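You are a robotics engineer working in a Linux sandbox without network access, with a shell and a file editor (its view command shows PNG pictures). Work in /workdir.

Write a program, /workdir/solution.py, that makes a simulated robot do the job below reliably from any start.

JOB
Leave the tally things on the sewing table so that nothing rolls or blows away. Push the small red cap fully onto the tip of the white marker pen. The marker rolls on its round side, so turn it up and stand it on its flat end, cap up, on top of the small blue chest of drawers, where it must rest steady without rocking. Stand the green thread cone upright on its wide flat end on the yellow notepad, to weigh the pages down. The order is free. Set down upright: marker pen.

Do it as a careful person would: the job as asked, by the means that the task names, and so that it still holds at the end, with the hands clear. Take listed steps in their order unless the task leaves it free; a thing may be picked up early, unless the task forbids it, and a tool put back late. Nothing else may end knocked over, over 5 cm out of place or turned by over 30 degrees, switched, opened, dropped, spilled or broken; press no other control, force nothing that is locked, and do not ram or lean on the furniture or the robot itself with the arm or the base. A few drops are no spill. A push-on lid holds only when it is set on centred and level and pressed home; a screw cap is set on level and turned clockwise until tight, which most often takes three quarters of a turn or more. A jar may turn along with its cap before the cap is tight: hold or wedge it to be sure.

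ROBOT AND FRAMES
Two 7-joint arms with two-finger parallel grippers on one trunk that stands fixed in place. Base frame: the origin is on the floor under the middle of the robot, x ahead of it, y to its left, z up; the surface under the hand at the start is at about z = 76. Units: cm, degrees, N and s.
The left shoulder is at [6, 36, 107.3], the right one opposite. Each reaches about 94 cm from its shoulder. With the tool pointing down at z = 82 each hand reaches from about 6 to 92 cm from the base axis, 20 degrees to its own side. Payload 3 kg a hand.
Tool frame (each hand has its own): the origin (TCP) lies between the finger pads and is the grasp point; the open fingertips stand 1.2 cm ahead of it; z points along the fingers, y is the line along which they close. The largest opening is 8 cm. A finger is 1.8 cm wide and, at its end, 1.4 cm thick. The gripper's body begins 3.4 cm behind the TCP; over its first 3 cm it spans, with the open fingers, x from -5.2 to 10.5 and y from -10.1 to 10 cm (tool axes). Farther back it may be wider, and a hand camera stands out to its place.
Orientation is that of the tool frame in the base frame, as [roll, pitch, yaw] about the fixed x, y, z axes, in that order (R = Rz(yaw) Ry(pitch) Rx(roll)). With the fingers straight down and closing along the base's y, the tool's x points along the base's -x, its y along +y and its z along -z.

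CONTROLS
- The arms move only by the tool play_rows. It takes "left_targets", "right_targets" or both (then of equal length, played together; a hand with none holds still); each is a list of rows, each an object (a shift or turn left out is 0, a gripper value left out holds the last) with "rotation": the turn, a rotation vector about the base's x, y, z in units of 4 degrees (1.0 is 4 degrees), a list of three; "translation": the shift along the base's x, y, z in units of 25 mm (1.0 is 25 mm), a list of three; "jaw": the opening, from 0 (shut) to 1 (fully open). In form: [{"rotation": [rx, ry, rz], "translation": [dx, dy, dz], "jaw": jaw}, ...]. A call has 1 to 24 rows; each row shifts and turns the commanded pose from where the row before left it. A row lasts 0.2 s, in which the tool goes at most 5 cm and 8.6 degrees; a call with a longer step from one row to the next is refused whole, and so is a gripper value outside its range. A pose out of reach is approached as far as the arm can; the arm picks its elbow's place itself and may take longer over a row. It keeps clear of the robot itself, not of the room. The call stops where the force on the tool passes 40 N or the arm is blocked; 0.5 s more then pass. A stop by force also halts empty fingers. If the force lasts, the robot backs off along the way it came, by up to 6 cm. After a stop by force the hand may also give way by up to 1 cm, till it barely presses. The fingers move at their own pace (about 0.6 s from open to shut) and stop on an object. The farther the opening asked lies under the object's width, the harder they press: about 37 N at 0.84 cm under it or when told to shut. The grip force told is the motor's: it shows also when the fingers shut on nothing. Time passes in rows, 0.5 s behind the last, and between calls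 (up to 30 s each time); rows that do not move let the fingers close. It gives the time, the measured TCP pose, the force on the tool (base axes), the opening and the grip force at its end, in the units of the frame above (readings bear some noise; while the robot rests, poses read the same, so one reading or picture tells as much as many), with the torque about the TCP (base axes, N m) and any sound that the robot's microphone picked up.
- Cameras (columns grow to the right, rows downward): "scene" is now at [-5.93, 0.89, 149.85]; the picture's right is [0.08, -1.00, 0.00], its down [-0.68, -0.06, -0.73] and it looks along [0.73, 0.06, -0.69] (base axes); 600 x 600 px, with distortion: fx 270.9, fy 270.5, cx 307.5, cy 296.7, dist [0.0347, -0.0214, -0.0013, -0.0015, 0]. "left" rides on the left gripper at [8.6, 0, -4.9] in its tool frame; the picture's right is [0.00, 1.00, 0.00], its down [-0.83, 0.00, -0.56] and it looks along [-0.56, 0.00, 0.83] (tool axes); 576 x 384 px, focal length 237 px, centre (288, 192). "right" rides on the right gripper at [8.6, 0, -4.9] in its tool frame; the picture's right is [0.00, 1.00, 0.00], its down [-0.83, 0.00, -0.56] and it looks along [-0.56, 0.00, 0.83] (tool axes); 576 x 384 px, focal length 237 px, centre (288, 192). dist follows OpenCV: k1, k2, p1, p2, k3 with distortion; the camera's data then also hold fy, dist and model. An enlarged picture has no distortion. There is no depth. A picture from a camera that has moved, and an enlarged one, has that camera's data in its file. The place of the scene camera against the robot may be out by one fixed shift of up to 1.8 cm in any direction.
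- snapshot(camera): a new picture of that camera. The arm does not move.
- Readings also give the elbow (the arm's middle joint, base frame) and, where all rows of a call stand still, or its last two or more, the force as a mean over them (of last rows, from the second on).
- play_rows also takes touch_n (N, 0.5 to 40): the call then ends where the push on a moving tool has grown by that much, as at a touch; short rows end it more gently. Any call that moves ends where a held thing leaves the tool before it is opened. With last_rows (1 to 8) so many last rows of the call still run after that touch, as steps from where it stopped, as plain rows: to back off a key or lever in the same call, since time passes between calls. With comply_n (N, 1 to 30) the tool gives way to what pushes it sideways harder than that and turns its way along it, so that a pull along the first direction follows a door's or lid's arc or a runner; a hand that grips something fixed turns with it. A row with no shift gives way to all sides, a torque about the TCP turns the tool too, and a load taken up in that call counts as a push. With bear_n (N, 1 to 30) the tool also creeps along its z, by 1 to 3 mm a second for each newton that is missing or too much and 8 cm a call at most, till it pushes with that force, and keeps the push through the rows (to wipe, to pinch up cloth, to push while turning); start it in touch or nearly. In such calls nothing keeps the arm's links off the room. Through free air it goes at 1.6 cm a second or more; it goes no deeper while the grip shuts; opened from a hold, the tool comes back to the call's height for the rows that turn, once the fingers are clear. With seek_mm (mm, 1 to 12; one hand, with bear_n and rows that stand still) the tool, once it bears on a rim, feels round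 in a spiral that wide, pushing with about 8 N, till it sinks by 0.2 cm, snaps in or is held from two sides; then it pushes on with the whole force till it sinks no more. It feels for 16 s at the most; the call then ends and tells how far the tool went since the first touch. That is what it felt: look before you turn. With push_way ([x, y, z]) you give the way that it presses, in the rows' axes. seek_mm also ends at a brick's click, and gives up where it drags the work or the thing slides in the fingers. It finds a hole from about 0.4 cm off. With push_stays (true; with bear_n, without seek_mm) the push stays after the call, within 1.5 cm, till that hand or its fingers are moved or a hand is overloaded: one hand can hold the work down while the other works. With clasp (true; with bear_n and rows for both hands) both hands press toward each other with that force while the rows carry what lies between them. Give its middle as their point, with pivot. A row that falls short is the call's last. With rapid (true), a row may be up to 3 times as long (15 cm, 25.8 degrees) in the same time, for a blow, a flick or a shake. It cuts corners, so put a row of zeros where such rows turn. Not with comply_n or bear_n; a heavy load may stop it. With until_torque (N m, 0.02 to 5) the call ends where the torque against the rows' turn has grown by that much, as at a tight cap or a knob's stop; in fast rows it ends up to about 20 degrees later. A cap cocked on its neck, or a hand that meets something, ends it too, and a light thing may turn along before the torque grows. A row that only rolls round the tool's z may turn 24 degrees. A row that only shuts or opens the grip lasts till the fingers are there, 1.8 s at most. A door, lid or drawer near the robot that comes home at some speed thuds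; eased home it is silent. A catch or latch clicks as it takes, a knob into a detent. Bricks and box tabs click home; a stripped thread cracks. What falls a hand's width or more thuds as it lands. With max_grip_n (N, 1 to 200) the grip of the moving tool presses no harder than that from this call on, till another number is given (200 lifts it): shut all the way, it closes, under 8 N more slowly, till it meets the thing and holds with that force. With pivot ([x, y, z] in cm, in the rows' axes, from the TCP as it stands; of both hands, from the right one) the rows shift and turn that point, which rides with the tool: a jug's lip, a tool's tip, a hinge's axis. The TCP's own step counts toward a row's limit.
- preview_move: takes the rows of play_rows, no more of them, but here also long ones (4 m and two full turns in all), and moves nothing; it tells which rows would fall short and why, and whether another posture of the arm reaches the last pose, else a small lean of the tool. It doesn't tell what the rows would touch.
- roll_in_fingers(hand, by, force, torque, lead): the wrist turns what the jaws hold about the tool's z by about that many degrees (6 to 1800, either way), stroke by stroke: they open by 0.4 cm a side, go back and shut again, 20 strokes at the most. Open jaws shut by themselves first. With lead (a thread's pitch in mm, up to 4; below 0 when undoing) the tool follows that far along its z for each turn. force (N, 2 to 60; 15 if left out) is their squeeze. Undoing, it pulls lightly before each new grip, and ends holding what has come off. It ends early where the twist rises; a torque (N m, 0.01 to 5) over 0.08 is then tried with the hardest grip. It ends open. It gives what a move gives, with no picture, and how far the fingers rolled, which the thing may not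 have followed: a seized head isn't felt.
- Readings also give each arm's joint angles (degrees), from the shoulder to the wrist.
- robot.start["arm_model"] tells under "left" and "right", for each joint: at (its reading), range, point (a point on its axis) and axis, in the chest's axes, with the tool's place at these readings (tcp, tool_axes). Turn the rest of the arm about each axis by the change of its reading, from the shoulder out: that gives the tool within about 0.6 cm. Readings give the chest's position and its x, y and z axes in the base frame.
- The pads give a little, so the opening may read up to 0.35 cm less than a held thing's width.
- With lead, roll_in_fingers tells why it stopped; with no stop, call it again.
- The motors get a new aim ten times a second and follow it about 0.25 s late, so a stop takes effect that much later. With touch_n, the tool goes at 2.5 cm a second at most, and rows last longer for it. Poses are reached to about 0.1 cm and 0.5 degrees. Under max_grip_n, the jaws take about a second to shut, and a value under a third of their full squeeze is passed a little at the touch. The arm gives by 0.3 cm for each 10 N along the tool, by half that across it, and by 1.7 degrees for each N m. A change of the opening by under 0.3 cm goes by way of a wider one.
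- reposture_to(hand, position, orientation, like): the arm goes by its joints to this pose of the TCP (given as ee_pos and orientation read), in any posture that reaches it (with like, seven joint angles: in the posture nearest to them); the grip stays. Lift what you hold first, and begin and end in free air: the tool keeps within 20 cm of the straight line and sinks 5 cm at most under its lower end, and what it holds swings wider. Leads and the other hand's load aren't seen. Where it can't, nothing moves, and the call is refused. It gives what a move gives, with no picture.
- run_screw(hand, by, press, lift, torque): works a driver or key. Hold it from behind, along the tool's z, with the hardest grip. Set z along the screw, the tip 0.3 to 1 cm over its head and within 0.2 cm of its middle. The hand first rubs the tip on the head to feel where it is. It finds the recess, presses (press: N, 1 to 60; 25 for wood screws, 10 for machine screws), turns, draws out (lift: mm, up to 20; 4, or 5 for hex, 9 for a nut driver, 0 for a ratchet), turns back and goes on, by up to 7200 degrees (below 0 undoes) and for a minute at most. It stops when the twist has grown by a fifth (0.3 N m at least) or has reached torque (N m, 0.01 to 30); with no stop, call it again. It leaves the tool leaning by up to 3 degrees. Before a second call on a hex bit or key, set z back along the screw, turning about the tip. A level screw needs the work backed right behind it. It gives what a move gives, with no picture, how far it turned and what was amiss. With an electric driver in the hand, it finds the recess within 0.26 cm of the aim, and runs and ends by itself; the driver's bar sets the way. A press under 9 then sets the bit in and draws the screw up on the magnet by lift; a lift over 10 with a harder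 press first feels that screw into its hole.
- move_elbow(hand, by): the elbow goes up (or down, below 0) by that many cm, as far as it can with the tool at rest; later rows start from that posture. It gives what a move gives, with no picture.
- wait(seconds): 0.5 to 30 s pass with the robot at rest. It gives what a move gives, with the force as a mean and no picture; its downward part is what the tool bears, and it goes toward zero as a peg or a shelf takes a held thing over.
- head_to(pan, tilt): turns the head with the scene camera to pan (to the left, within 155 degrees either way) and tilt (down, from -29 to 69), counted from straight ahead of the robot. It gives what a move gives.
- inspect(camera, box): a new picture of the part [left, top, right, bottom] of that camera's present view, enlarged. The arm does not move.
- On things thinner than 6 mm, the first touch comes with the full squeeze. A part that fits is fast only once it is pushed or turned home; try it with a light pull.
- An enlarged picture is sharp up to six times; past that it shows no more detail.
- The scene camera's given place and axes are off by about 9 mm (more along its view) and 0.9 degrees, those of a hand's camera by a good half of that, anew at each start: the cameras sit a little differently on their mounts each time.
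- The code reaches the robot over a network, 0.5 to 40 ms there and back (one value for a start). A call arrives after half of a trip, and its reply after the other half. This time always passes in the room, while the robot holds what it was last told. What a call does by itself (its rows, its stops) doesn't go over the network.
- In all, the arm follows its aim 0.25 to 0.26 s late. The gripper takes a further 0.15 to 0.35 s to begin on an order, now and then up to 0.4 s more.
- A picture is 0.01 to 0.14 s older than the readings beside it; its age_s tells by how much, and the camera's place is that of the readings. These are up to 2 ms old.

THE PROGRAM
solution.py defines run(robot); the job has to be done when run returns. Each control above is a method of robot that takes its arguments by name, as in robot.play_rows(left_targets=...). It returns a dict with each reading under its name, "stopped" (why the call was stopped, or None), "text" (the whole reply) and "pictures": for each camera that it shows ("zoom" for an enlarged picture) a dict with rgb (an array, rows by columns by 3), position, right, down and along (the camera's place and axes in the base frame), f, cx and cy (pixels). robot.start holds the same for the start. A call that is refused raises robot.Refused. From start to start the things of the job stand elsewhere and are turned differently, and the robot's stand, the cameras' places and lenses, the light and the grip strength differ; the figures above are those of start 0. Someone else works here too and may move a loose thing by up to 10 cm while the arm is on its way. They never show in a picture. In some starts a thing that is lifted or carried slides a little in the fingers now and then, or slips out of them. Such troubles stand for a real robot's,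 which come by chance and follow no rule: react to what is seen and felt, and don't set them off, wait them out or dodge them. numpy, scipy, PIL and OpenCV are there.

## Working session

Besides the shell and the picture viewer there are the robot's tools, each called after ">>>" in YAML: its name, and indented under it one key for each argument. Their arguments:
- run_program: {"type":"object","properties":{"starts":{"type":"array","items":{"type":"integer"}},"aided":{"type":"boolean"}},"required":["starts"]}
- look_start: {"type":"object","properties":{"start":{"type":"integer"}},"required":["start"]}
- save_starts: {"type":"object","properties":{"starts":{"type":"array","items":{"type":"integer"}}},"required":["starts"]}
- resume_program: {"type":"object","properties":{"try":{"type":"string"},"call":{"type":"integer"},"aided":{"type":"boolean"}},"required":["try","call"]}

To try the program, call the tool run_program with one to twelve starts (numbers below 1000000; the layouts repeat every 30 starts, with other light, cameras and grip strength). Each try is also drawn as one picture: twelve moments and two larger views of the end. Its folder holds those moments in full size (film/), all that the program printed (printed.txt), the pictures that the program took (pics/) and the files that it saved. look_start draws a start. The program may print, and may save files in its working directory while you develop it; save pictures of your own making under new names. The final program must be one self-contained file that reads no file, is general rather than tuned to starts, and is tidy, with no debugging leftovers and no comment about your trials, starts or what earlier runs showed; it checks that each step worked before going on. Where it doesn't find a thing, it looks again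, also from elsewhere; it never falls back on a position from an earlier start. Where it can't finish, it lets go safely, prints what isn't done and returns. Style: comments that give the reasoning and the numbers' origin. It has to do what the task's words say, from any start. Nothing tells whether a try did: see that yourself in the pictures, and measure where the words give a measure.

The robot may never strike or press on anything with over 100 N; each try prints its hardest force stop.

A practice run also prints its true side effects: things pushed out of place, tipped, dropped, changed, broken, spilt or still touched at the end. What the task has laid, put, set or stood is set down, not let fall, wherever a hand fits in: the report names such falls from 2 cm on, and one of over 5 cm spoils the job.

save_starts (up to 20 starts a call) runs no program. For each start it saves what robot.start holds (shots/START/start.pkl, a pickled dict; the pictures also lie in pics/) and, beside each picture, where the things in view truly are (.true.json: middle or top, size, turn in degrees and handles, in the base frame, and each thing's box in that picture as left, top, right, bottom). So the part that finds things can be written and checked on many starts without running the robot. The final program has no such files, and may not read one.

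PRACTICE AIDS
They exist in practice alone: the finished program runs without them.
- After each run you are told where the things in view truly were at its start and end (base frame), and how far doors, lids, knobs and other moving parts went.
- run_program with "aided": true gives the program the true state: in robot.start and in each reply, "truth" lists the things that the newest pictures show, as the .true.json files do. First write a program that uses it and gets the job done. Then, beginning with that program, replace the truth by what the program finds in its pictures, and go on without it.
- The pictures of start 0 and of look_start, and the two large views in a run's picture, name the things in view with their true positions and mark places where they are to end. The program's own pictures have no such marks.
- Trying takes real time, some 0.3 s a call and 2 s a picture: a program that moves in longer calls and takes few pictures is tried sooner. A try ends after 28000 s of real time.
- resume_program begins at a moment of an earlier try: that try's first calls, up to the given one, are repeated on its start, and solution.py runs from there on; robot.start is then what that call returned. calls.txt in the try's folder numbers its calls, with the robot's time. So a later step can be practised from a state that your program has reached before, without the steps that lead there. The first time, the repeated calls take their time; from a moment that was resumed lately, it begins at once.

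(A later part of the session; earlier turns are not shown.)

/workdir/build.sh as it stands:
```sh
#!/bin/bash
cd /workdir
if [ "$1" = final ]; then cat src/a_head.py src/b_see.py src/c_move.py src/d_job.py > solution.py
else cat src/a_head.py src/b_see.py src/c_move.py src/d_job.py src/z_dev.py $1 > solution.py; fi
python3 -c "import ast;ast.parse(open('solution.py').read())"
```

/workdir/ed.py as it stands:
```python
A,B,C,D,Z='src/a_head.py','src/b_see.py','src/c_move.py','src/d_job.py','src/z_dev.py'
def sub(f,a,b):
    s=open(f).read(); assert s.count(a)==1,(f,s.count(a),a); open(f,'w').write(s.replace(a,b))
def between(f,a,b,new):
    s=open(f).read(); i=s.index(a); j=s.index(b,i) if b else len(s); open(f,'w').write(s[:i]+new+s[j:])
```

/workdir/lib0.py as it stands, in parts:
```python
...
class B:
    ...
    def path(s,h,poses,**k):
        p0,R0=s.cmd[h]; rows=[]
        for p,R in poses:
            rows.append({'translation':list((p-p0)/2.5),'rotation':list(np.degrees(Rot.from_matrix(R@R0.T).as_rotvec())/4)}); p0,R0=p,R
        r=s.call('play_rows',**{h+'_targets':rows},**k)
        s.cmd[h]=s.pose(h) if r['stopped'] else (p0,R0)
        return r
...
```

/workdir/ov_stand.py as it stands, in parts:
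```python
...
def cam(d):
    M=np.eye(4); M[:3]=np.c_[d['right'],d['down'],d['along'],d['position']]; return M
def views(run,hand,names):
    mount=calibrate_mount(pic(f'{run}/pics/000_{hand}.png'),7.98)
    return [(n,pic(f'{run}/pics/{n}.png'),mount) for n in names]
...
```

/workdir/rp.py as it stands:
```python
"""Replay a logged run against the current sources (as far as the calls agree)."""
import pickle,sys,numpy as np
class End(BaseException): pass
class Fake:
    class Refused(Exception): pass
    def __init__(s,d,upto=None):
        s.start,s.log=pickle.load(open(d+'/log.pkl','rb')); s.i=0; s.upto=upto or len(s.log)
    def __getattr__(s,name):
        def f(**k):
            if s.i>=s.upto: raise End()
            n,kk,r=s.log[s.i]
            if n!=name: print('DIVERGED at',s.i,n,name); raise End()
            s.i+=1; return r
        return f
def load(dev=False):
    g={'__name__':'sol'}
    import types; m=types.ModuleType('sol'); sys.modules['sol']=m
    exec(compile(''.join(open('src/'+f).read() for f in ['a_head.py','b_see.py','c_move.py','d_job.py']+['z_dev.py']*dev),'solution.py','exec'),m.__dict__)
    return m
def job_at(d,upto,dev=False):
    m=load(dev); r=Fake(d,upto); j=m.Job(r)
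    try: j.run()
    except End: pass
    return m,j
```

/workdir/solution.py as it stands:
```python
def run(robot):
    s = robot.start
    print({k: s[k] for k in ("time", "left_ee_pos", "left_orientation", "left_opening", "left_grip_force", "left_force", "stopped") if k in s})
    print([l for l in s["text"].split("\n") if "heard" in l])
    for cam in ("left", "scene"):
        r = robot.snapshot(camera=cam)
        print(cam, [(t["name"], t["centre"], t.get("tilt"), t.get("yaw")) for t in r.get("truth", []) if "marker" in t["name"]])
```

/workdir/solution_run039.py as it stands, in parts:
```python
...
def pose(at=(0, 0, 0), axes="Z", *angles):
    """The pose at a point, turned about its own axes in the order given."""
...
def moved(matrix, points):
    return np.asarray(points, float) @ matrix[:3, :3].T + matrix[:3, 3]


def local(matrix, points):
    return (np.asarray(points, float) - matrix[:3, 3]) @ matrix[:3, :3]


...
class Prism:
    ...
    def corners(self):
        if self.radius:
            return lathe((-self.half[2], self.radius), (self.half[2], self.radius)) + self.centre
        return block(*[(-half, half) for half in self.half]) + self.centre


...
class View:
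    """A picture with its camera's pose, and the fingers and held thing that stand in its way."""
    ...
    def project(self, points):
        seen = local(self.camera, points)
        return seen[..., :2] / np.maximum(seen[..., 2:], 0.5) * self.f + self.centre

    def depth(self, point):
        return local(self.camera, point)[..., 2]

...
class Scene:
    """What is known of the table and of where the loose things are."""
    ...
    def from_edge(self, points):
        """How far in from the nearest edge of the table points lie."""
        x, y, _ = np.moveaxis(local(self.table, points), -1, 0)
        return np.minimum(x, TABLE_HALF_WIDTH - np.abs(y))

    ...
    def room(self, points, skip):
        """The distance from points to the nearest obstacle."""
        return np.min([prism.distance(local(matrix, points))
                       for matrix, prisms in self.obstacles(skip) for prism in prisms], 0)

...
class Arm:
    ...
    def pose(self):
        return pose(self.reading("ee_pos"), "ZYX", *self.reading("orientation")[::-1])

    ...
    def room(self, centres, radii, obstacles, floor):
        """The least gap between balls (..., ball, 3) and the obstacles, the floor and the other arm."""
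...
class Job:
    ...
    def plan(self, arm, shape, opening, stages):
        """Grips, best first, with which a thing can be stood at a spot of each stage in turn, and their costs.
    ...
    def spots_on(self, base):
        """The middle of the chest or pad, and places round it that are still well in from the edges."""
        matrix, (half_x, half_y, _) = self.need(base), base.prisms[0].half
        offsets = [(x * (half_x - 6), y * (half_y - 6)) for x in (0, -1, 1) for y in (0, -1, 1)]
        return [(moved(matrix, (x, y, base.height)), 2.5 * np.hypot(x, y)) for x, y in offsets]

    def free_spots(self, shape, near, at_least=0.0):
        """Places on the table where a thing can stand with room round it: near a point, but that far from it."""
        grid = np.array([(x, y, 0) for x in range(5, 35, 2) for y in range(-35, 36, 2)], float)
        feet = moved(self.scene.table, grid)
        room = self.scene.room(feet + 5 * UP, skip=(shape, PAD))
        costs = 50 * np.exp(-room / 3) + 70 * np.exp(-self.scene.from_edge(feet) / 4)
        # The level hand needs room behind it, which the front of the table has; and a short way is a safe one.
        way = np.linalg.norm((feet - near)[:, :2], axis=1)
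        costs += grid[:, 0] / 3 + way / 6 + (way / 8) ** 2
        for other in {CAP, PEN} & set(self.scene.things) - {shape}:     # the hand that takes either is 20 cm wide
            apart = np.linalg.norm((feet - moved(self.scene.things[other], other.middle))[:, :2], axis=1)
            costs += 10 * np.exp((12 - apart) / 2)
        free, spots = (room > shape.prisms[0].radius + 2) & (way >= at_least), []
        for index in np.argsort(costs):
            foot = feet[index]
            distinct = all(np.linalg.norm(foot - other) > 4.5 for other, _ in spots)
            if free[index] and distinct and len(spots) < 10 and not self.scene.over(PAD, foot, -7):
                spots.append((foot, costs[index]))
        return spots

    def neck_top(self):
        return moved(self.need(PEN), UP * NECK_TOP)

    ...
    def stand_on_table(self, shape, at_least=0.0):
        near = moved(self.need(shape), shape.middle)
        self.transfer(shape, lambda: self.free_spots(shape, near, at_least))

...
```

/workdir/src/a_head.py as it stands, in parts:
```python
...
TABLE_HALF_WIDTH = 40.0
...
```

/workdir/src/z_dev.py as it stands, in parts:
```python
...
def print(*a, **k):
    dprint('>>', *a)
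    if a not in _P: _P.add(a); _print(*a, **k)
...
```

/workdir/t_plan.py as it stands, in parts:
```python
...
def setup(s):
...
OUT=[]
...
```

>>> resume_program:
  try: "039_start2025"
  call: 75
  aided: true

```text
start 2025: the program ran to its end; ended at 111 s after 2 calls; force stops 0; side effects: marker is still touched; picture: runs/041_start2025/film.png
truly, at the start (base frame, cm): marker pen middle [66.9, 35.9, 76.9], turned 124.0 degrees; small parts chest middle [86.1, 26.6, 82.1], turned -106.0 degrees; green thread cone middle [62.0, -15.0, 82.0], turned 180.0 degrees; tally pad middle [81.4, -15.7, 76.4], turned 162.0 degrees; red thread cone middle [78.5, 1.0, 89.0], turned 180.0 degrees; marker cap middle [63.0, 24.8, 78.3], turned 180.0 degrees; upper parts drawer middle [85.9, 25.9, 83.7], slid to 0.0 (shut 0.0, open 11.0); spare presser foot middle [82.5, 25.5, 78.1], turned -106.0 degrees; handwheel middle [93.3, 24.5, 96.2], turned to 0.0 degrees (shut 0.0, open 360.0); lower parts drawer middle [85.9, 25.9, 77.9], slid to 0.0 (shut 0.0, open 11.0)
truly, at the end (base frame, cm): marker pen middle [64.0, 38.1, 84.6], turned -109.0 degrees; small parts chest middle [86.1, 26.6, 82.1], turned -106.0 degrees; green thread cone middle [81.8, -14.9, 82.8], turned 120.0 degrees; tally pad middle [81.4, -15.7, 76.4], turned 162.0 degrees; marker cap middle [63.0, 24.8, 78.3], turned 180.0 degrees; upper parts drawer middle [85.9, 25.9, 83.7], slid to 0.0 (shut 0.0, open 11.0); lower parts drawer middle [85.9, 25.9, 77.9], slid to 0.0 (shut 0.0, open 11.0); red thread cone middle [78.5, 1.0, 89.0], turned 180.0 degrees; handwheel middle [93.3, 24.5, 96.2], turned to 0.0 degrees (shut 0.0, open 360.0); reverse lever middle [101.3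, 31.0, 86.8], turned to -0.0 degrees (shut 0.0, open 25.0); bobbin winder latch middle [98.3, 21.8, 102.0], turned to -35.0 degrees (shut -35.0, open 10.0)
truly, parts that move: upper parts drawer slides from 0 (shut) to 110 (open) mm: 0 at the start, 0 to 0 on the way, 0 at the end; handwheel turns from 0 (shut) to 360 (open) degrees: 0 at the start, 0 to 0 on the way, 0 at the end; lower parts drawer slides from 0 (shut) to 110 (open) mm: 0 at the start, 0 to 0 on the way, 0 at the end; reverse lever turns from 0 (shut) to 25 (open) degrees: -0 at the start, -0 to -0 on the way, -0 at the end; bobbin winder latch turns from -35 (shut) to 10 (open) degrees: -35 at the start, -35 to -35 on the way, -35 at the end
{'time': 111.0, 'left_ee_pos': [63.81, 38.95, 86.69], 'left_orientation': [175.9, -84.9, -70.9], 'left_opening': 1.61, 'left_grip_force': 41.4, 'left_force': [-0.8, -0.1, 0.8], 'stopped': None}
[]
left [('marker pen', [64.0, 38.1, 84.7], 4, -109.0), ('marker cap', [63.0, 24.8, 78.3], 0, 180.0)]
scene [('marker pen', [64.0, 38.1, 84.7], 4, -109.0), ('marker cap', [63.0, 24.8, 78.3], 0, 180.0)]
```

>>> resume_program:
  try: "039_start2025"
  call: 65
  aided: true

```text
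start 2025: the program ran to its end; ended at 100 s after 2 calls; force stops 0; side effects: marker is still touched; picture: runs/042_start2025/film.png
truly, at the start (base frame, cm): marker pen middle [66.9, 35.9, 76.9], turned 124.0 degrees; small parts chest middle [86.1, 26.6, 82.1], turned -106.0 degrees; green thread cone middle [62.0, -15.0, 82.0], turned 180.0 degrees; tally pad middle [81.4, -15.7, 76.4], turned 162.0 degrees; red thread cone middle [78.5, 1.0, 89.0], turned 180.0 degrees; marker cap middle [63.0, 24.8, 78.3], turned 180.0 degrees; upper parts drawer middle [85.9, 25.9, 83.7], slid to 0.0 (shut 0.0, open 11.0); spare presser foot middle [82.5, 25.5, 78.1], turned -106.0 degrees; handwheel middle [93.3, 24.5, 96.2], turned to 0.0 degrees (shut 0.0, open 360.0); lower parts drawer middle [85.9, 25.9, 77.9], slid to 0.0 (shut 0.0, open 11.0)
truly, at the end (base frame, cm): marker pen middle [62.5, 40.3, 76.9], turned 81.0 degrees; small parts chest middle [86.1, 26.6, 82.1], turned -106.0 degrees; green thread cone middle [81.8, -14.9, 82.8], turned 120.0 degrees; tally pad middle [81.4, -15.7, 76.4], turned 162.0 degrees; marker cap middle [63.0, 24.8, 78.3], turned 180.0 degrees; lower parts drawer middle [85.9, 25.9, 77.9], slid to 0.0 (shut 0.0, open 11.0); red thread cone middle [78.5, 1.0, 89.0], turned 180.0 degrees; upper parts drawer middle [85.9, 25.9, 83.7], slid to 0.0 (shut 0.0, open 11.0); handwheel middle [93.3, 24.5, 96.2], turned to 0.0 degrees (shut 0.0, open 360.0); reverse lever middle [101.3, 31.0, 86.8], turned to -0.0 degrees (shut 0.0, open 25.0)
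truly, parts that move: upper parts drawer slides from 0 (shut) to 110 (open) mm: 0 at the start, 0 to 0 on the way, 0 at the end; handwheel turns from 0 (shut) to 360 (open) degrees: 0 at the start, 0 to 0 on the way, 0 at the end; lower parts drawer slides from 0 (shut) to 110 (open) mm: 0 at the start, 0 to 0 on the way, 0 at the end; bobbin winder latch turns from -35 (shut) to 10 (open) degrees: -35 at the start, -35 to -35 on the way, -35 at the end; reverse lever turns from 0 (shut) to 25 (open) degrees: -0 at the start, -0 to -0 on the way, -0 at the end; stitch length dial turns from -105 (shut) to 105 (open) degrees: -15 at the start, -15 to -15 on the way, -15 at the end
{'time': 99.6, 'left_ee_pos': [60.51, 40.59, 77.52], 'left_orientation': [-179.9, 5.0, 170.9], 'left_opening': 1.63, 'left_grip_force': 40.9, 'left_force': [-0.7, 0.0, 0.9], 'stopped': None}
[]
left [('marker pen', [62.5, 40.3, 76.9], 90, 81.0), ('marker cap', [63.0, 24.8, 78.3], 0, 180.0)]
scene [('marker pen', [62.5, 40.3, 76.9], 90, 81.0), ('marker cap', [63.0, 24.8, 78.3], 0, 180.0)]
```

```bash
cd /workdir; cp solution_run039.py solution.py; cat t_rec.py; grep -h "MOVED marker pen" runs/0[23]*/dev.txt | cut -c1-130 | awk '{$1="";print}' | sort -u | head -40
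```

```text
"""whole recovery for chosen cases"""
import sys; IDS=sys.argv[1:]; sys.argv=[sys.argv[0],'src','cap']
from t_any import *
import io,contextlib
def mk(s,pen,cap,h):
    j=setup(s); th=j.scene.things; th[CONE]=pose(j.spots_on(PAD)[0][0]); th[PEN]=pose(pen); th[CAP]=pose(cap,'ZY',h,90)@pose(-UP*2.35); return j,CAP
def give(self,arm):
    M=arm.pose@arm.hold; sh=arm.load; mid=moved(M,UP*sh.height/2); M=pose((*mid[:2],76.9),'ZY',heading_of(M[:3,2]),90)@pose(-UP*sh.height/2)
    self.scene.things[sh]=M; arm.load=arm.hold=None; arm.link.readings[arm.name+'_opening']=4.5
    arm.go([shifted(arm.aim,UP*np.clip(CLEAR_Z-arm.aim[2],4,12))]); OUT.append('LAID')
Job.give_up_load=give
Scene.forget=lambda s,sh:None
_take=Job.take
def take(self,shape,stages=None):
    M=self.scene.things[shape]; arm=_take(self,shape,stages)
    OUT.append(f"T:{shape.name[:6]}"+('' if stages else f"(any {arm.name[0]} h{arm.aim[3]:.0f} t{arm.aim[5]:.0f} mid{np.round(local(arm.pose,moved(M,UP*shape.height/2)),1).tolist()} askew{wrapped(arm.aim[3]-heading_of(M[:3,2]),180):.0f})")); return arm
Job.take=take
for i in IDS:
    j,sh={'a':lambda:mk(15,(65.2,35.8,76),(70.8,5.1,76.9),155),'b':lambda:mk(20,(68.9,34,76),(63.9,9.6,76.9),77)}.get(i,lambda:case(CASES[int(i)]))()
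    text=info(j,sh); OUT.clear(); f=io.StringIO(); t0=time.time()
    with contextlib.redirect_stdout(f): ok=j.attempt(j.marker_step)
    print(i,'ok' if ok else 'FAIL '+text+' '+f.getvalue().strip().splitlines()[-1][9:50],' '.join(o for o in OUT if o[:2] in('T:','LA','MI')),'%.0fs'%(time.time()-t0),flush=True)
 MOVED marker pen [38.7, 61.7, 96.4] -68.0 -> [38.7, 61.9, 94.3] -67.0 tilt 0 t=None
 MOVED marker pen [38.8, 61.6, 96.6] -65.0 -> [38.9, 61.5, 94.3] -65.0 tilt 0 t=None
 MOVED marker pen [38.8, 61.7, 96.6] -74.0 -> [38.9, 61.8, 94.3] -75.0 tilt 0 t=None
 MOVED marker pen [57.9, 33.8, 82.2] -123.0 -> [58.9, 33.6, 82.1] -124.0 tilt 0 t=212.6
 MOVED marker pen [58.7, 28.2, 82.6] 26.0 -> [58.3, 27.4, 82.1] 29.0 tilt 3 t=185.4
 MOVED marker pen [60.1, 34.1, 76.9] 123.0 -> [59.3, 33.2, 76.9] 122.0 tilt 90 t=355.3
 MOVED marker pen [61.9, 25.9, 76.9] 124.0 -> [60.4, 23.3, 76.9] -73.0 tilt 90 t=68.3
 MOVED marker pen [61.9, 25.9, 76.9] 124.0 -> [66.0, 25.6, 76.9] 65.0 tilt 90 t=64.6
 MOVED marker pen [61.9, 30.9, 76.9] 124.0 -> [58.6, 35.4, 76.9] 100.0 tilt 90 t=78.0
 MOVED marker pen [61.9, 30.9, 76.9] 124.0 -> [61.2, 32.4, 76.9] -40.0 tilt 90 t=29.2
 MOVED marker pen [61.9, 30.9, 76.9] 124.0 -> [61.5, 32.1, 76.9] 88.0 tilt 90 t=81.9
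 MOVED marker pen [61.9, 30.9, 76.9] 124.0 -> [62.0, 32.0, 76.9] 87.0 tilt 90 t=83.7
 MOVED marker pen [61.9, 30.9, 76.9] 124.0 -> [71.2, 34.6, 76.9] -60.0 tilt 90 t=69.7
 MOVED marker pen [61.9, 35.9, 76.9] 124.0 -> [63.6, 32.6, 76.9] -42.0 tilt 90 t=86.3
 MOVED marker pen [61.9, 35.9, 76.9] 124.0 -> [66.0, 38.8, 76.9] 125.0 tilt 90 t=22.2
 MOVED marker pen [61.9, 35.9, 76.9] 124.0 -> [71.8, 38.4, 76.9] 103.0 tilt 90 t=73.6
 MOVED marker pen [62.6, 31.1, 76.9] -58.0 -> [70.8, 33.4, 76.9] 105.0 tilt 90 t=26.4
 MOVED marker pen [63.0, 31.7, 76.9] -51.0 -> [62.3, 30.6, 76.9] -51.0 tilt 90 t=23.7
 MOVED marker pen [63.6, 37.1, 76.9] 161.0 -> [60.4, 34.5, 76.9] 127.0 tilt 90 t=353.8
 MOVED marker pen [63.8, 32.1, 76.9] -41.0 -> [66.0, 27.8, 76.9] -179.0 tilt 90 t=87.9
 MOVED marker pen [64.0, 32.7, 76.9] -54.0 -> [62.2, 30.1, 76.9] -53.0 tilt 90 t=19.6
 MOVED marker pen [64.8, 33.5, 76.9] -55.0 -> [64.0, 32.7, 76.9] -54.0 tilt 90 t=None
 MOVED marker pen [65.0, 22.9, 76.9] -52.0 -> [63.7, 21.3, 76.9] -49.0 tilt 90 t=66.1
 MOVED marker pen [66.0, 25.6, 76.9] 65.0 -> [68.5, 26.3, 76.9] -121.0 tilt 90 t=66.2
 MOVED marker pen [66.8, 25.9, 76.9] 124.0 -> [65.0, 22.9, 76.9] -52.0 tilt 90 t=64.6
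 MOVED marker pen [66.8, 35.9, 76.9] 124.0 -> [63.2, 31.9, 76.9] -51.0 tilt 90 t=22.5
 MOVED marker pen [66.9, 30.9, 76.9] 124.0 -> [73.8, 27.5, 76.9] -9.0 tilt 90 t=68.7
 MOVED marker pen [66.9, 35.9, 76.9] 124.0 -> [64.8, 33.5, 76.9] -55.0 tilt 90 t=17.9
 MOVED marker pen [66.9, 35.9, 76.9] 124.0 -> [70.7, 37.1, 76.9] -72.0 tilt 90 t=79.0
 MOVED marker pen [70.9, 37.1, 76.9] -73.0 -> [74.5, 38.1, 76.9] -75.0 tilt 90 t=80.5
 MOVED marker pen [80.0, 12.3, 94.3] -94.0 -> [76.4, 13.1, 89.1] -104.0 tilt 90 t=180.4
```

```bash
cd /workdir; cat > t_spot.py <<'E'
"""Where the pen gets stood, for unmoved and moved pens."""
import sys; ARGS=sys.argv[1:]; sys.argv=sys.argv[:1]
from t_plan import *
import io,contextlib
Scene.forget=lambda s,sh:None
def cases():
    for s in range(30):
        for k in range(3): yield s,k
def mk(s,k):
    j=setup(s); th=j.scene.things; th[CONE]=pose(j.spots_on(PAD)[0][0])
    rng=np.random.default_rng(s*10+k); mid=moved(th[PEN],UP*6.1)
    while k:
        a=rng.uniform(0,6.3); r=rng.uniform(4,10)
        M=pose(mid+(r*np.cos(a),r*np.sin(a),0),'ZY',rng.uniform(0,360),90)@pose(-UP*6.1)
        pts=moved(M,np.outer(np.linspace(0,12.2,9),UP))
        if j.scene.from_edge(pts[4])>4 and j.scene.room(pts,skip=(PEN,)).min()>2.5: th[PEN]=M; break
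    return j
part=int(ARGS[0]); res=[]
for n,(s,k) in enumerate(cases()):
    if n%2!=part: continue
    j=mk(s,k); T=j.scene.table; p0=local(T,moved(j.scene.things[PEN],UP*6.1)); OUT.clear(); t0=time.time()
    try:
        j.stand_on_table(PEN); p=local(T,j.scene.things[PEN][:3,3]); cap=local(T,j.scene.things[CAP][:3,3])
        arm=j.arms[0]; c=j.plan(arm,CAP,4.5,[([(j.neck_top(),0)],0),(j.spots_on(CHEST),BARREL_TOP)])[1].min(initial=999)
        print(s,k,'from %.0f %.0f to %.0f %.0f edges %.0f %.0f room %.0f capway %.0f capcost %.0f'%(*p0[:2],*p[:2],p[0],40-abs(p[1]),j.scene.room(j.scene.things[PEN][:3,3]+5*UP,skip=(PEN,PAD,CAP)),np.linalg.norm(p-cap),c),OUT[-1],'%.0fs'%(time.time()-t0),flush=True)
    except Trouble as e: print(s,k,'from %.0f %.0f'%tuple(p0[:2]),'TROUBLE',e,flush=True)
E
(OMP_NUM_THREADS=1 python3 t_spot.py 0 > /tmp/sp_a0.txt &  OMP_NUM_THREADS=1 python3 t_spot.py 1 > /tmp/sp_a1.txt; wait); sort -n -k1,1 -k2,2 /tmp/sp_a?.txt | cut -c1-100
```

```text
Still running in the background as job /tmp/bash_jobs.1000/36e6cba9ba59 (pid 7163).
```

```bash
cat /tmp/bash_jobs.1000/36e6cba9ba59/stdout | sed 's/from//; s/edges/e/; s/capway/cw/; s/capcost/cc/; s/room/r/' | cut -c1-75; cat /tmp/bash_jobs.1000/36e6cba9ba59/stderr
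```

```text
0 0  10 31 to 7 33 e 7 7 r 11 cw 13 cc 12 l[59,29,105,72]c8 11s
0 1  5 32 to 7 33 e 7 7 r 11 cw 13 cc 12 l[59,29,105,85]c8 13s
0 2  12 35 to 7 33 e 7 7 r 11 cw 13 cc 9 l[59,29,105,65]c8 12s
1 0  10 31 to 15 31 e 15 9 r 11 cw 14 cc 16 l[67,32,90,72]c8 14s
1 1  15 36 to 15 31 e 15 9 r 11 cw 14 cc 16 l[67,32,90,72]c8 14s
1 2  8 27 to 17 29 e 17 11 r 8 cw 14 cc 21 l[69,30,90,65]c8 15s
2 0  10 31 to 19 29 e 19 11 r 10 cw 16 cc 20 l[76,25,105,72]c8 14s
2 1  11 23 to 19 29 e 19 11 r 10 cw 16 cc 19 l[76,25,105,85]c10 8s
2 2  6 35 to 19 29 e 19 11 r 10 cw 16 cc 20 l[76,25,120,72]c8 13s
3 0  10 31 to 7 33 e 7 7 r 14 cw 13 cc 19 l[59,39,90,72]c8 11s
3 1  14 28 to 13 31 e 13 9 r 7 cw 13 cc 17 l[65,37,90,65]c8 9s
3 2  4 32 to 7 33 e 7 7 r 14 cw 13 cc 19 l[59,39,90,72]c8 13s
4 0  10 31 to 7 33 e 7 7 r 15 cw 13 cc 13 l[59,34,90,72]c8 13s
4 1  14 23 to 13 31 e 13 9 r 9 cw 13 cc 14 l[65,32,105,78]c8 12s
4 2  11 24 TROUBLE no hand can take the marker pen where it has to go
5 0  10 31 to 17 31 e 17 9 r 9 cw 16 cc 38 l[69,27,105,85]c8 7s
5 1  15 31 to 17 31 e 17 9 r 9 cw 16 cc 36 l[69,27,90,72]c8 10s
5 2  4 26 to 7 33 e 7 7 r 11 cw 13 cc 69 l[59,29,90,85]c8 10s
6 0  10 31 to 9 33 e 9 7 r 12 cw 13 cc 27 l[66,29,90,72]c8 12s
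6 1  8 24 to 17 31 e 17 9 r 7 cw 16 cc 29 l[74,27,120,78]c8 9s
6 2  16 36 to 17 31 e 17 9 r 7 cw 16 cc 29 l[74,27,105,78]c8 15s
7 0  10 31 to 7 33 e 7 7 r 10 cw 13 cc 11 l[59,29,105,72]c8 13s
7 1  6 27 to 7 33 e 7 7 r 10 cw 13 cc 11 l[59,29,90,78]c13 12s
7 2  12 27 TROUBLE no hand can take the marker pen where it has to go
8 0  10 31 to 15 31 e 15 9 r 9 cw 14 cc 32 l[67,32,105,78]c8 13s
8 1  5 33 to 15 31 e 15 9 r 9 cw 14 cc 30 l[67,32,105,72]c8 14s
8 2  16 30 TROUBLE no hand can take the marker pen where it has to go
9 0  10 31 to 15 31 e 15 9 r 9 cw 14 cc 19 l[72,32,105,72]c8 13s
9 1  5 29 to 15 31 e 15 9 r 9 cw 14 cc 20 l[72,31,120,85]c8 18s
9 2  6 28 to 15 31 e 15 9 r 9 cw 14 cc 20 l[72,32,105,72]c8 12s
10 0  10 31 to 17 29 e 17 11 r 9 cw 14 cc 22 l[74,30,105,72]c8 14s
10 1  16 29 to 19 29 e 19 11 r 9 cw 16 cc 19 l[76,30,105,78]c8 11s
10 2  16 26 TROUBLE no hand can take the marker pen where it has to go
11 0  10 31 to 17 31 e 17 9 r 8 cw 16 cc 26 l[69,37,105,65]c8 13s
11 1  13 35 to 17 31 e 17 9 r 8 cw 16 cc 25 l[69,37,105,78]c8 13s
11 2  14 31 to 17 31 e 17 9 r 8 cw 16 cc 24 l[69,37,105,72]c8 15s
12 0  10 31 to 7 33 e 7 7 r 11 cw 13 cc 11 l[59,39,90,78]c8 11s
12 1  6 26 to 7 33 e 7 7 r 11 cw 13 cc 12 l[59,39,105,85]c8 15s
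12 2  12 26 to 7 33 e 7 7 r 11 cw 13 cc 11 l[59,39,105,65]c8 10s
13 0  10 31 to 9 33 e 9 7 r 12 cw 13 cc 27 l[61,34,90,72]c8 13s
13 1  5 25 to 7 33 e 7 7 r 14 cw 13 cc 29 l[59,34,90,85]c8 14s
13 2  14 30 TROUBLE no hand can take the marker pen where it has to go
14 0  10 31 to 17 29 e 17 11 r 9 cw 14 cc 62 l[24,73,120,85]c8 8s
14 1  17 33 to 17 31 e 17 9 r 11 cw 16 cc 55 l[23,75,135,65]c8 10s
14 2  13 28 TROUBLE no hand can take the marker pen where it has to go
15 0  10 31 to 13 31 e 13 9 r 9 cw 13 cc 15 l[70,37,105,72]c8 13s
15 1  7 25 to 7 33 e 7 7 r 15 cw 13 cc 15 l[64,39,105,78]c8 12s
15 2  12 22 TROUBLE no hand can take the marker pen where it has to go
16 0  10 31 to 9 33 e 9 7 r 12 cw 13 cc 12 l[66,34,90,72]c8 12s
16 1  4 26 to 9 33 e 9 7 r 12 cw 13 cc 13 l[66,34,90,65]c8 14s
16 2  15 33 to 13 31 e 13 9 r 8 cw 13 cc 13 l[70,32,105,72]c8 12s
17 0  10 31 to 15 31 e 15 9 r 10 cw 14 cc 15 l[67,32,90,72]c8 14s
17 1  5 35 to 15 31 e 15 9 r 10 cw 14 cc 16 l[67,32,105,72]c8 15s
17 2  12 28 to 15 31 e 15 9 r 10 cw 14 cc 16 l[67,32,90,72]c8 14s
18 0  10 31 to 13 31 e 13 9 r 9 cw 13 cc 13 l[65,32,90,72]c8 12s
18 1  12 24 to 13 31 e 13 9 r 9 cw 13 cc 13 l[65,32,105,78]c8 12s
18 2  5 28 to 7 33 e 7 7 r 15 cw 13 cc 12 l[59,34,105,78]c8 12s
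19 0  10 31 to 15 31 e 15 9 r 8 cw 14 cc 40 l[67,27,90,72]c8 13s
19 1  18 30 to 23 31 e 23 9 r 8 cw 20 cc 22 l[75,27,105,72]c8 13s
19 2  6 24 TROUBLE no hand can take the marker pen where it has to go
20 0  10 31 to 17 29 e 17 11 r 10 cw 14 cc 14 l[69,35,105,72]c8 13s
20 1  17 31 to 19 29 e 19 11 r 10 cw 16 cc 15 l[71,35,105,78]c8 14s
20 2  8 26 to 17 29 e 17 11 r 10 cw 14 cc 19 l[69,35,105,65]c8 12s
21 0  10 31 to 15 31 e 15 9 r 11 cw 14 cc 15 l[67,32,90,72]c8 14s
21 1  6 26 to 17 29 e 17 11 r 9 cw 14 cc 19 l[69,30,90,65]c8 14s
21 2  5 28 to 15 31 e 15 9 r 11 cw 14 cc 15 l[67,32,90,65]c8 12s
22 0  10 31 to 17 31 e 17 9 r 8 cw 16 cc 37 l[69,32,90,65]c8 11s
22 1  5 32 to 17 31 e 17 9 r 8 cw 16 cc 34 l[69,32,105,72]c8 15s
22 2  7 34 to 7 33 e 7 7 r 11 cw 13 cc 62 l[59,34,90,85]c8 11s
23 0  10 31 to 15 31 e 15 9 r 10 cw 14 cc 20 l[72,27,105,72]c8 12s
23 1  7 27 to 15 31 e 15 9 r 10 cw 14 cc 21 l[72,27,105,65]c8 15s
23 2  6 36 to 7 33 e 7 7 r 16 cw 13 cc 22 l[64,29,90,78]c8 14s
24 0  10 31 to 7 33 e 7 7 r 13 cw 13 cc 11 l[59,34,90,72]c8 13s
24 1  5 33 to 7 33 e 7 7 r 13 cw 13 cc 12 l[59,34,90,85]c8 13s
24 2  13 25 to 9 33 e 9 7 r 11 cw 13 cc 12 l[61,34,90,65]c8 11s
25 0  10 31 to 7 33 e 7 7 r 10 cw 13 cc 10 l[64,34,105,72]c8 12s
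25 1  7 33 to 7 33 e 7 7 r 10 cw 13 cc 9 l[64,34,-139,-12]c0 13s
25 2  5 31 to 7 33 e 7 7 r 10 cw 13 cc 9 l[64,34,105,78]c8 13s
26 0  10 31 to 17 29 e 17 11 r 9 cw 14 cc 20 l[74,35,105,72]c8 15s
26 1  16 34 to 19 29 e 19 11 r 8 cw 16 cc 12 l[76,35,105,72]c8 15s
26 2  17 33 to 19 29 e 19 11 r 8 cw 16 cc 12 l[76,35,105,72]c8 13s
27 0  10 31 to 7 33 e 7 7 r 10 cw 13 cc 17 l[59,34,90,72]c8 11s
27 1  8 36 to 7 33 e 7 7 r 10 cw 13 cc 17 l[59,34,90,85]c8 13s
27 2  4 33 to 7 33 e 7 7 r 10 cw 13 cc 17 l[59,34,90,78]c8 13s
28 0  10 31 to 15 31 e 15 9 r 8 cw 14 cc 32 l[67,32,90,72]c8 13s
28 1  12 27 to 15 31 e 15 9 r 8 cw 14 cc 30 l[67,32,90,65]c8 13s
28 2  15 36 to 15 31 e 15 9 r 8 cw 14 cc 32 l[67,32,105,78]c8 13s
29 0  10 31 to 7 33 e 7 7 r 12 cw 13 cc 17 l[59,29,75,72]c8 12s
29 1  11 35 to 7 33 e 7 7 r 12 cw 13 cc 17 l[59,29,75,72]c8 11s
29 2  13 26 to 9 33 e 9 7 r 10 cw 13 cc 17 l[61,29,90,65]c8 10s
```

```bash
cd /workdir; cat > e31.py <<'E'
from ed import *
sub(D,"""        costs = 50 * np.exp(-room / 3) + 70 * np.exp(-self.scene.from_edge(feet) / 4)
""","""        # A thing that topples against another can mostly be taken again, one that goes over either edge never.
        edges = np.c_[grid[:, 0], TABLE_HALF_WIDTH - np.abs(grid[:, 1])]
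        costs = 50 * np.exp(-room / 3) + 130 * np.exp(-edges / 4).sum(1)
""")
sub(D,"costs += 10 * np.exp((12 - apart) / 2)","costs += 10 * np.exp((11 - apart) / 2)")
E
python3 e31.py; sed -i 's/for k in range(3): yield s,k/for k in range(int(ARGS[1])): yield s,k/' t_spot.py
(OMP_NUM_THREADS=1 python3 t_spot.py 0 1 > /tmp/sp_b0.txt &  OMP_NUM_THREADS=1 python3 t_spot.py 1 1 > /tmp/sp_b1.txt; wait); sort -n -k1,1 -k2,2 /tmp/sp_b?.txt | sed 's/from//; s/edges/e/; s/capway/cw/; s/capcost/cc/; s/room/r/' | cut -c1-75
```

```text
0 0  10 31 to 11 31 e 11 9 r 7 cw 12 cc 15 l[60,25,34,-18]c1 13s
1 0  10 31 to 17 29 e 17 11 r 8 cw 14 cc 19 l[69,30,90,72]c8 15s
2 0  10 31 to 19 27 e 19 13 r 8 cw 15 cc 23 l[76,23,105,72]c8 13s
3 0  10 31 to 13 29 e 13 11 r 7 cw 11 cc 22 l[65,35,90,72]c8 12s
4 0  10 31 to 15 29 e 15 11 r 7 cw 13 cc 15 l[67,30,90,72]c8 12s
5 0  10 31 to 19 29 e 19 11 r 7 cw 16 cc 39 l[71,25,105,85]c8 6s
6 0  10 31 to 17 29 e 17 11 r 5 cw 14 cc 32 l[74,25,105,72]c8 12s
7 0  10 31 to 19 19 e 19 21 r 6 cw 13 cc 11 l[70,14,-150,72]c8 13s
8 0  10 31 to 17 29 e 17 11 r 6 cw 14 cc 28 l[69,30,105,78]c8 13s
9 0  10 31 to 15 29 e 15 11 r 8 cw 13 cc 24 l[72,30,105,72]c8 13s
10 0  10 31 to 17 29 e 17 11 r 9 cw 14 cc 22 l[74,30,105,72]c8 12s
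11 0  10 31 to 19 29 e 19 11 r 6 cw 16 cc 26 l[71,35,105,65]c8 12s
12 0  10 31 to 13 29 e 13 11 r 5 cw 11 cc 13 l[64,35,135,72]c8 16s
13 0  10 31 to 15 31 e 15 9 r 7 cw 14 cc 31 l[67,32,90,72]c8 14s
14 0  10 31 to 17 29 e 17 11 r 9 cw 14 cc 62 l[24,73,120,85]c8 7s
15 0  10 31 to 15 29 e 15 11 r 7 cw 13 cc 19 l[72,35,105,72]c8 15s
16 0  10 31 to 15 29 e 15 11 r 5 cw 13 cc 14 l[72,30,120,72]c8 13s
17 0  10 31 to 17 29 e 17 11 r 7 cw 14 cc 20 l[69,30,90,72]c8 16s
18 0  10 31 to 15 29 e 15 11 r 6 cw 13 cc 17 l[67,30,90,72]c8 15s
19 0  10 31 to 15 29 e 15 11 r 6 cw 13 cc 41 l[67,25,90,72]c8 17s
20 0  10 31 to 19 27 e 19 13 r 8 cw 15 cc 16 l[71,33,105,72]c8 15s
21 0  10 31 to 17 29 e 17 11 r 9 cw 14 cc 17 l[69,30,90,72]c8 13s
22 0  10 31 to 21 29 e 21 11 r 7 cw 17 cc 40 l[73,30,105,65]c8 10s
23 0  10 31 to 17 29 e 17 11 r 7 cw 14 cc 24 l[74,25,105,72]c8 12s
24 0  10 31 to 13 31 e 13 9 r 7 cw 13 cc 12 l[65,32,105,72]c8 10s
25 0  10 31 to 11 31 e 11 9 r 6 cw 12 cc 11 l[65,30,34,-18]c0 10s
26 0  10 31 to 17 29 e 17 11 r 9 cw 14 cc 20 l[74,35,105,72]c8 12s
27 0  10 31 to 11 31 e 11 9 r 6 cw 12 cc 20 l[63,32,120,72]c8 10s
28 0  10 31 to 15 29 e 15 11 r 7 cw 13 cc 34 l[67,30,105,72]c8 13s
29 0  10 31 to 13 29 e 13 11 r 6 cw 11 cc 20 l[65,25,105,72]c8 16s
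```

```bash
cd /workdir; cat > t_slipout.py <<'E'
from rp import *
import glob,os
np.set_printoptions(precision=1,suppress=True,linewidth=200)
for d in sorted(glob.glob('runs/0[123]*')):
    if not os.path.exists(d+'/log.pkl') or not os.path.exists(d+'/dev.txt'): continue
    txt=open(d+'/dev.txt').read()
    if 'marker pen is no longer in' not in txt and 'cap is no longer in' not in txt and 'marker is no longer' not in txt: continue
    L=txt.split('\n')
    for i,l in enumerate(L):
        if '>>' in l and 'no longer in the fingers' in l and 'cone' not in l:
            n=[int(x.split('#')[1].split()[0]) for x in L[max(0,i-6):i] if '#' in x][-1]
            n2=[int(x.split('#')[1].split()[0]) for x in L[i:i+12] if 'give_up_load' in x]
            start,log=pickle.load(open(d+'/log.pkl','rb'))
            k=next((k for k in range(n,len(log)) if log[k][0]=='play_rows' and any(log[k][2].get(h+'_opening',9)<1.2 for h in('left','right'))),None)
            if k is None: continue
            r=log[k][2]; h='left' if r['left_opening']<1.2 else 'right'
            name='marker cap' if 'the cap' in l else 'marker pen'
            after=next((t for x in log[k+2:] for t in x[2].get('truth') or [] if t['name']==name),None)
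            nxt=next((x.strip()[:90] for x in L[i:] if 'focus' in x and l.split('the ')[1].split(' is')[0] in x),'')
            print(d[5:],l.split('the ')[1].split(' is')[0],np.array(log[k-1][2][h+'_ee_pos']),np.array(r[h+'_ee_pos']),np.array(r[h+'_orientation']),'->',after and (after['centre'],after['tilt']))
E
python3 t_slipout.py
```

```text
018_start5 cap [58.  15.  89.8] [58.  14.9 89.5] [-179.5  -44.9  -60.4] -> ([58.0, 14.8, 78.3], 0)
019_start20 cap [61.4 28.8 94.1] [61.4 28.8 94.1] [-179.9   13.6  115.1] -> ([61.0, 27.2, 76.8], 90)
019_start20 cap [61.8 27.6 93. ] [61.7 27.5 93. ] [-179.7   -4.6  -24.7] -> ([56.1, 28.1, 76.8], 90)
019_start21 marker pen [61.8 31.2 84.4] [61.9 31.1 84.4] [-179.9   17.9 -145.8] -> ([62.3, 31.2, 76.9], 90)
022_start4 capped marker [ 68.   24.7 101.8] [ 68.   24.7 101.8] [179.8 -30.1  69.9] -> ([68.1, 24.9, 87.1], 0)
025_start115 cap [63.1 29.3 89.5] [63.1 29.2 89.5] [-179.5  -30.    89.6] -> ([63.1, 26.5, 78.3], 0)
025_start32 cap [70.6 15.2 92.6] [70.6 15.2 92.7] [179.9  12.1 125.7] -> ([68.8, 13.9, 76.9], 90)
029_start40 marker pen [66.9 31.  84.3] [67.  31.  84.3] [ 180.    18.1 -145.5] -> ([67.2, 31.4, 76.9], 90)
030_start122 marker pen [67.  26.1 77.6] [67.  26.1 80. ] [-179.8   17.9 -145.2] -> ([67.0, 25.9, 76.9], 90)
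030_start122 cap [68.2 23.9 92.8] [68.2 24.  92.7] [179.7  25.  120.2] -> ([69.5, 20.6, 76.8], 90)
030_start71 cap [58.1 28.1 83.9] [58.1 28.1 83.9] [180.  -44.9  18.8] -> ([58.6, 28.1, 78.3], 0)
030_start73 marker pen [62.  31.  77.6] [62.  31.  80.1] [-179.9   18.1 -144.8] -> ([62.1, 31.0, 76.9], 90)
031_start57 marker pen [56.9 35.2 83.8] [56.9 35.2 83.8] [-179.9    4.9 -169.8] -> ([58.1, 35.5, 76.9], 90)
031_start58 marker pen [60.  29.9 84. ] [60.  29.9 84. ] [-179.9   18.  -146.2] -> ([61.8, 31.1, 76.9], 90)
031_start64 marker pen [59.  34.2 84.5] [59.  34.2 84.4] [-179.9  -71.9  -90. ] -> ([58.6, 28.2, 76.9], 90)
032_start80 marker pen [62.8 29.6 88.1] [62.8 29.6 88.1] [179.5 -46.3 -94.4] -> ([63.6, 37.1, 76.9], 90)
033_start88 marker pen [60.9 30.3 84.1] [60.9 30.3 84.1] [ 180.    11.9 -157.5] -> ([62.6, 30.9, 76.9], 90)
037_start2 marker pen [67.  25.9 84.3] [67.  25.9 84.3] [-179.9   17.9 -144.8] -> ([67.9, 26.4, 76.9], 90)
038_start18 cap [62.2 16.4 86.1] [62.1 16.2 86. ] [-179.7  -14.2  172.4] -> None
```

```bash
cd /workdir; cat > ov_mach.py <<'E'
from ov_stand import *
ims=[]
for run,T,names in [('runs/039_start2025',pose((57,5,76)),['000_left','110_left','117_left','122_right','096_left','113_right'])]:
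    for n in names:
        h='right' if 'right' in n else 'left'
        (_,d,mount),=views(run,h,[n])
        v=View(d,cam(d)@np.linalg.inv(CAMERA_MOUNT)@mount,np.ones(3,np.float32))
        im=d['rgb'][...,::-1].copy()
        for p,col in ((FITTINGS[-3],(0,255,0)),(FITTINGS[-2],(255,128,0))):
            c=moved(T,p.corners())
            for i in range(8):
                for b in (1,2,4):
                    if not i&b:
                        pts=np.linspace(c[i],c[i|b],30); pts=pts[v.depth(pts)>2]
                        if len(pts)>1: cv2.polylines(im,[v.project(pts).astype(np.int32)],False,col,1)
        ims.append(im)
cv2.imwrite('/tmp/ov.png',np.vstack([np.hstack(ims[i:i+3]) for i in range(0,len(ims),3)]))
E
OMP_NUM_THREADS=1 python3 ov_mach.py
```

```text
(no output)
```

View /tmp/ov.png

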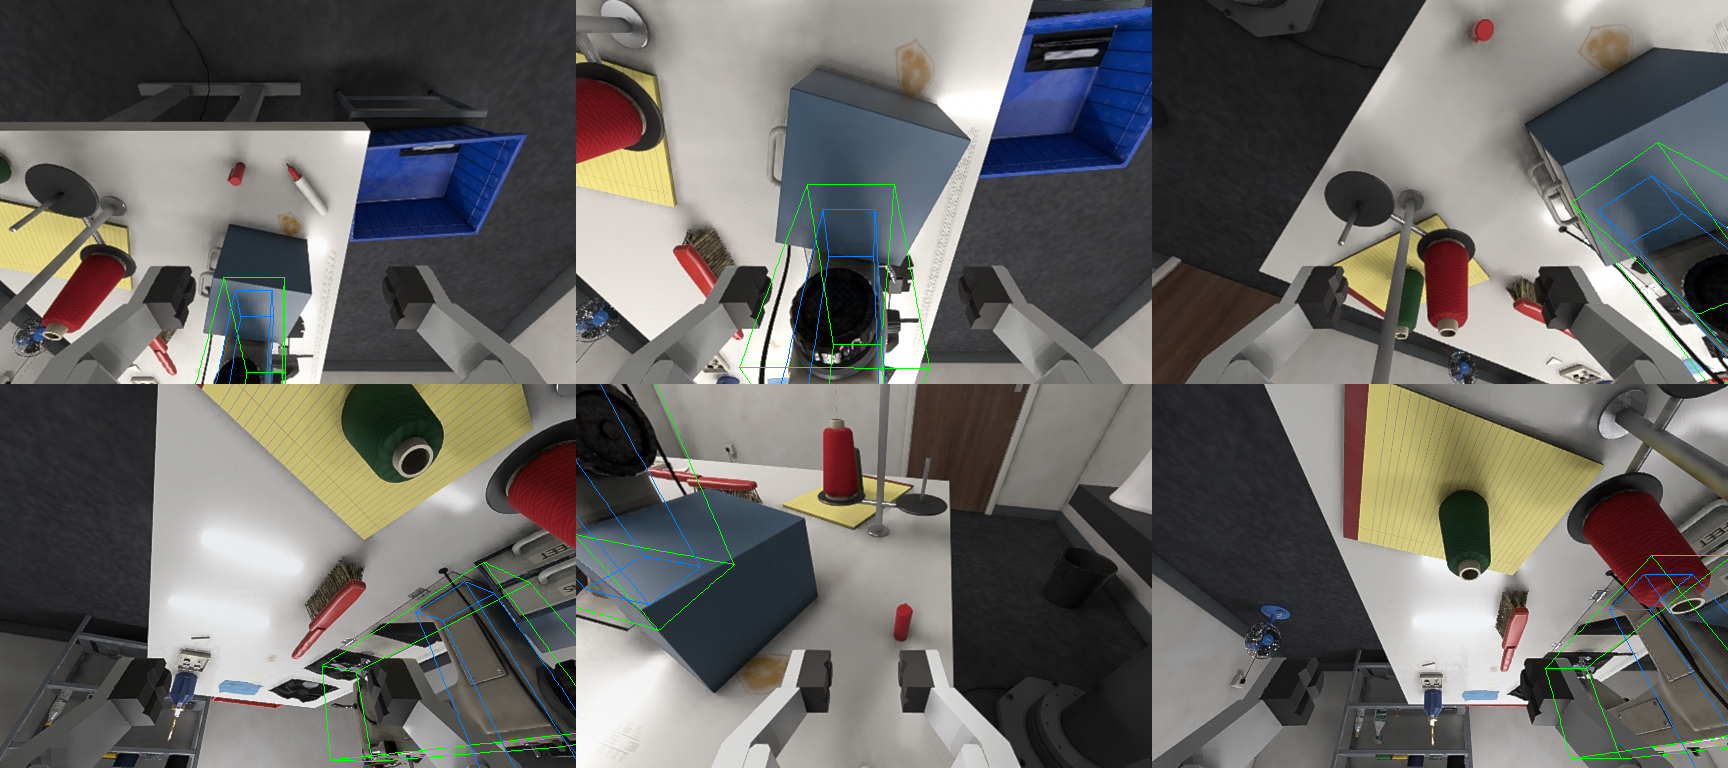

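```bash
cd /workdir; (OMP_NUM_THREADS=1 python3 t_plan.py $(seq 0 2 29) > /tmp/tp0.txt & OMP_NUM_THREADS=1 python3 t_plan.py $(seq 1 2 29) > /tmp/tp1.txt; wait); cat /tmp/tp?.txt | grep -c '\[\] '; cat /tmp/tp?.txt | grep -v '\[\] ' | cut -c1-300; grep -c MISS /tmp/tp?.txt; cat /tmp/tp?.txt | sort -n | awk '{printf "%s:", $1; for(i=2;i<=NF;i++) if($i ~ /^~/) printf " %s",$i; print ""}'
```

```text
30
/tmp/tp0.txt:0
/tmp/tp1.txt:0
0: ~6,18/8,18/9,18 ~9,26/8,26/7,26
1: ~9,8/10,8/10,8 ~6,18/12,18/11,18 ~16,14/16,26/26,26
2: ~9,8/11,8/12,8 ~6,19/12,19/13,19 ~18,15/18,27/26,27
3: ~8,8/10,12/11,18 ~14,14/14,26/20,26
4: ~9,12/10,12/10,8 ~8,8/10,12/11,18 ~13,14/13,26/19,26
5: ~9,8/10,8/10,8 ~6,18/12,18/11,18 ~12,14/12,26/18,26
6: ~9,9/10,9/10,9 ~6,18/12,18/11,18 ~11,26/18,26/25,26
7: ~9,13/14,13/18,9 ~9,8/12,12/19,18 ~21,14/21,26/8,26
8: ~9,9/10,9/10,9 ~6,18/12,18/11,18 ~12,14/12,26/24,26
9: ~8,8/10,12/11,18 ~15,14/15,26/25,26
10: ~9,8/10,8/10,8 ~6,18/12,18/11,18 ~16,14/16,26/27,26
11: ~9,12/10,12/10,8 ~6,18/12,18/11,18 ~12,14/12,26/22,26
12: ~8,8/10,12/11,18 ~11,26/11,26/10,26
13: ~6,18/10,18/9,18 ~14,14/14,26/25,26
14: ~9,5/10,6/10,8 ~6,19/11,19/11,19 ~16,15/16,27/19,27
15: ~6,18/10,18/11,18 ~13,14/13,26/18,26
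16: ~8,8/10,12/11,18 ~11,26/14,26/17,26
17: ~9,8/10,8/10,8 ~9,8/12,12/11,18 ~16,14/16,26/25,26
18: ~9,8/10,8/10,8 ~8,8/10,12/11,18 ~11,26/16,26/22,26
19: ~9,12/10,12/10,8 ~6,19/10,19/11,19 ~16,15/16,27/20,27
20: ~9,8/11,8/12,8 ~6,18/12,18/13,18 ~18,14/18,26/27,26
21: ~9,8/10,8/10,8 ~9,8/12,12/11,18 ~16,14/16,26/27,26
22: ~9,12/10,12/10,8 ~11,5/11,18/11,18 ~12,14/12,26/19,26
23: ~9,8/10,8/10,8 ~6,18/12,18/11,18 ~16,14/16,26/25,26
24: ~8,8/10,12/9,18 ~9,26/12,26/16,26
25: ~7,8/8,12/9,18 ~9,26/10,26/11,26
26: ~9,8/10,8/10,8 ~9,5/9,18/11,18 ~16,14/16,26/26,26
27: ~7,8/8,12/9,18 ~9,26/12,26/14,26
28: ~8,11/10,11/10,11 ~6,18/10,18/11,18 ~15,14/15,26/25,26
29: ~6,18/10,18/11,18 ~17,14/17,26/17,26
```

```bash
cd /workdir; cp -r src src_bak10; ./build.sh final; awk 'length>120' solution.py | wc -l; diff solution.py solution_run039.py
```

```text
0
196c196
<             crate((42.5, 73.5), (-11, -4.5), (0, 8))]               # brush
---
>             crate((47, 68), (-7, 0), (0, 7))]                       # brush
199c199
< RED_FITTINGS = [post(21.5, -4, 6, 19, 4.6), crate((41.7, 74.3), (-11.3, -4.2), (2.2, 8.8))]
---
> RED_FITTINGS = [post(21.5, -4, 6, 19, 4.6), crate((45.5, 69.5), (-8.5, 1.5), (3, 8))]
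1285,1287c1285
<         # A thing that topples against another can mostly be taken again, one that goes over either edge never.
<         edges = np.c_[grid[:, 0], TABLE_HALF_WIDTH - np.abs(grid[:, 1])]
<         costs = 50 * np.exp(-room / 3) + 130 * np.exp(-edges / 4).sum(1)
---
>         costs = 50 * np.exp(-room / 3) + 70 * np.exp(-self.scene.from_edge(feet) / 4)
1293c1291
<             costs += 10 * np.exp((11 - apart) / 2)
---
>             costs += 10 * np.exp((12 - apart) / 2)
```

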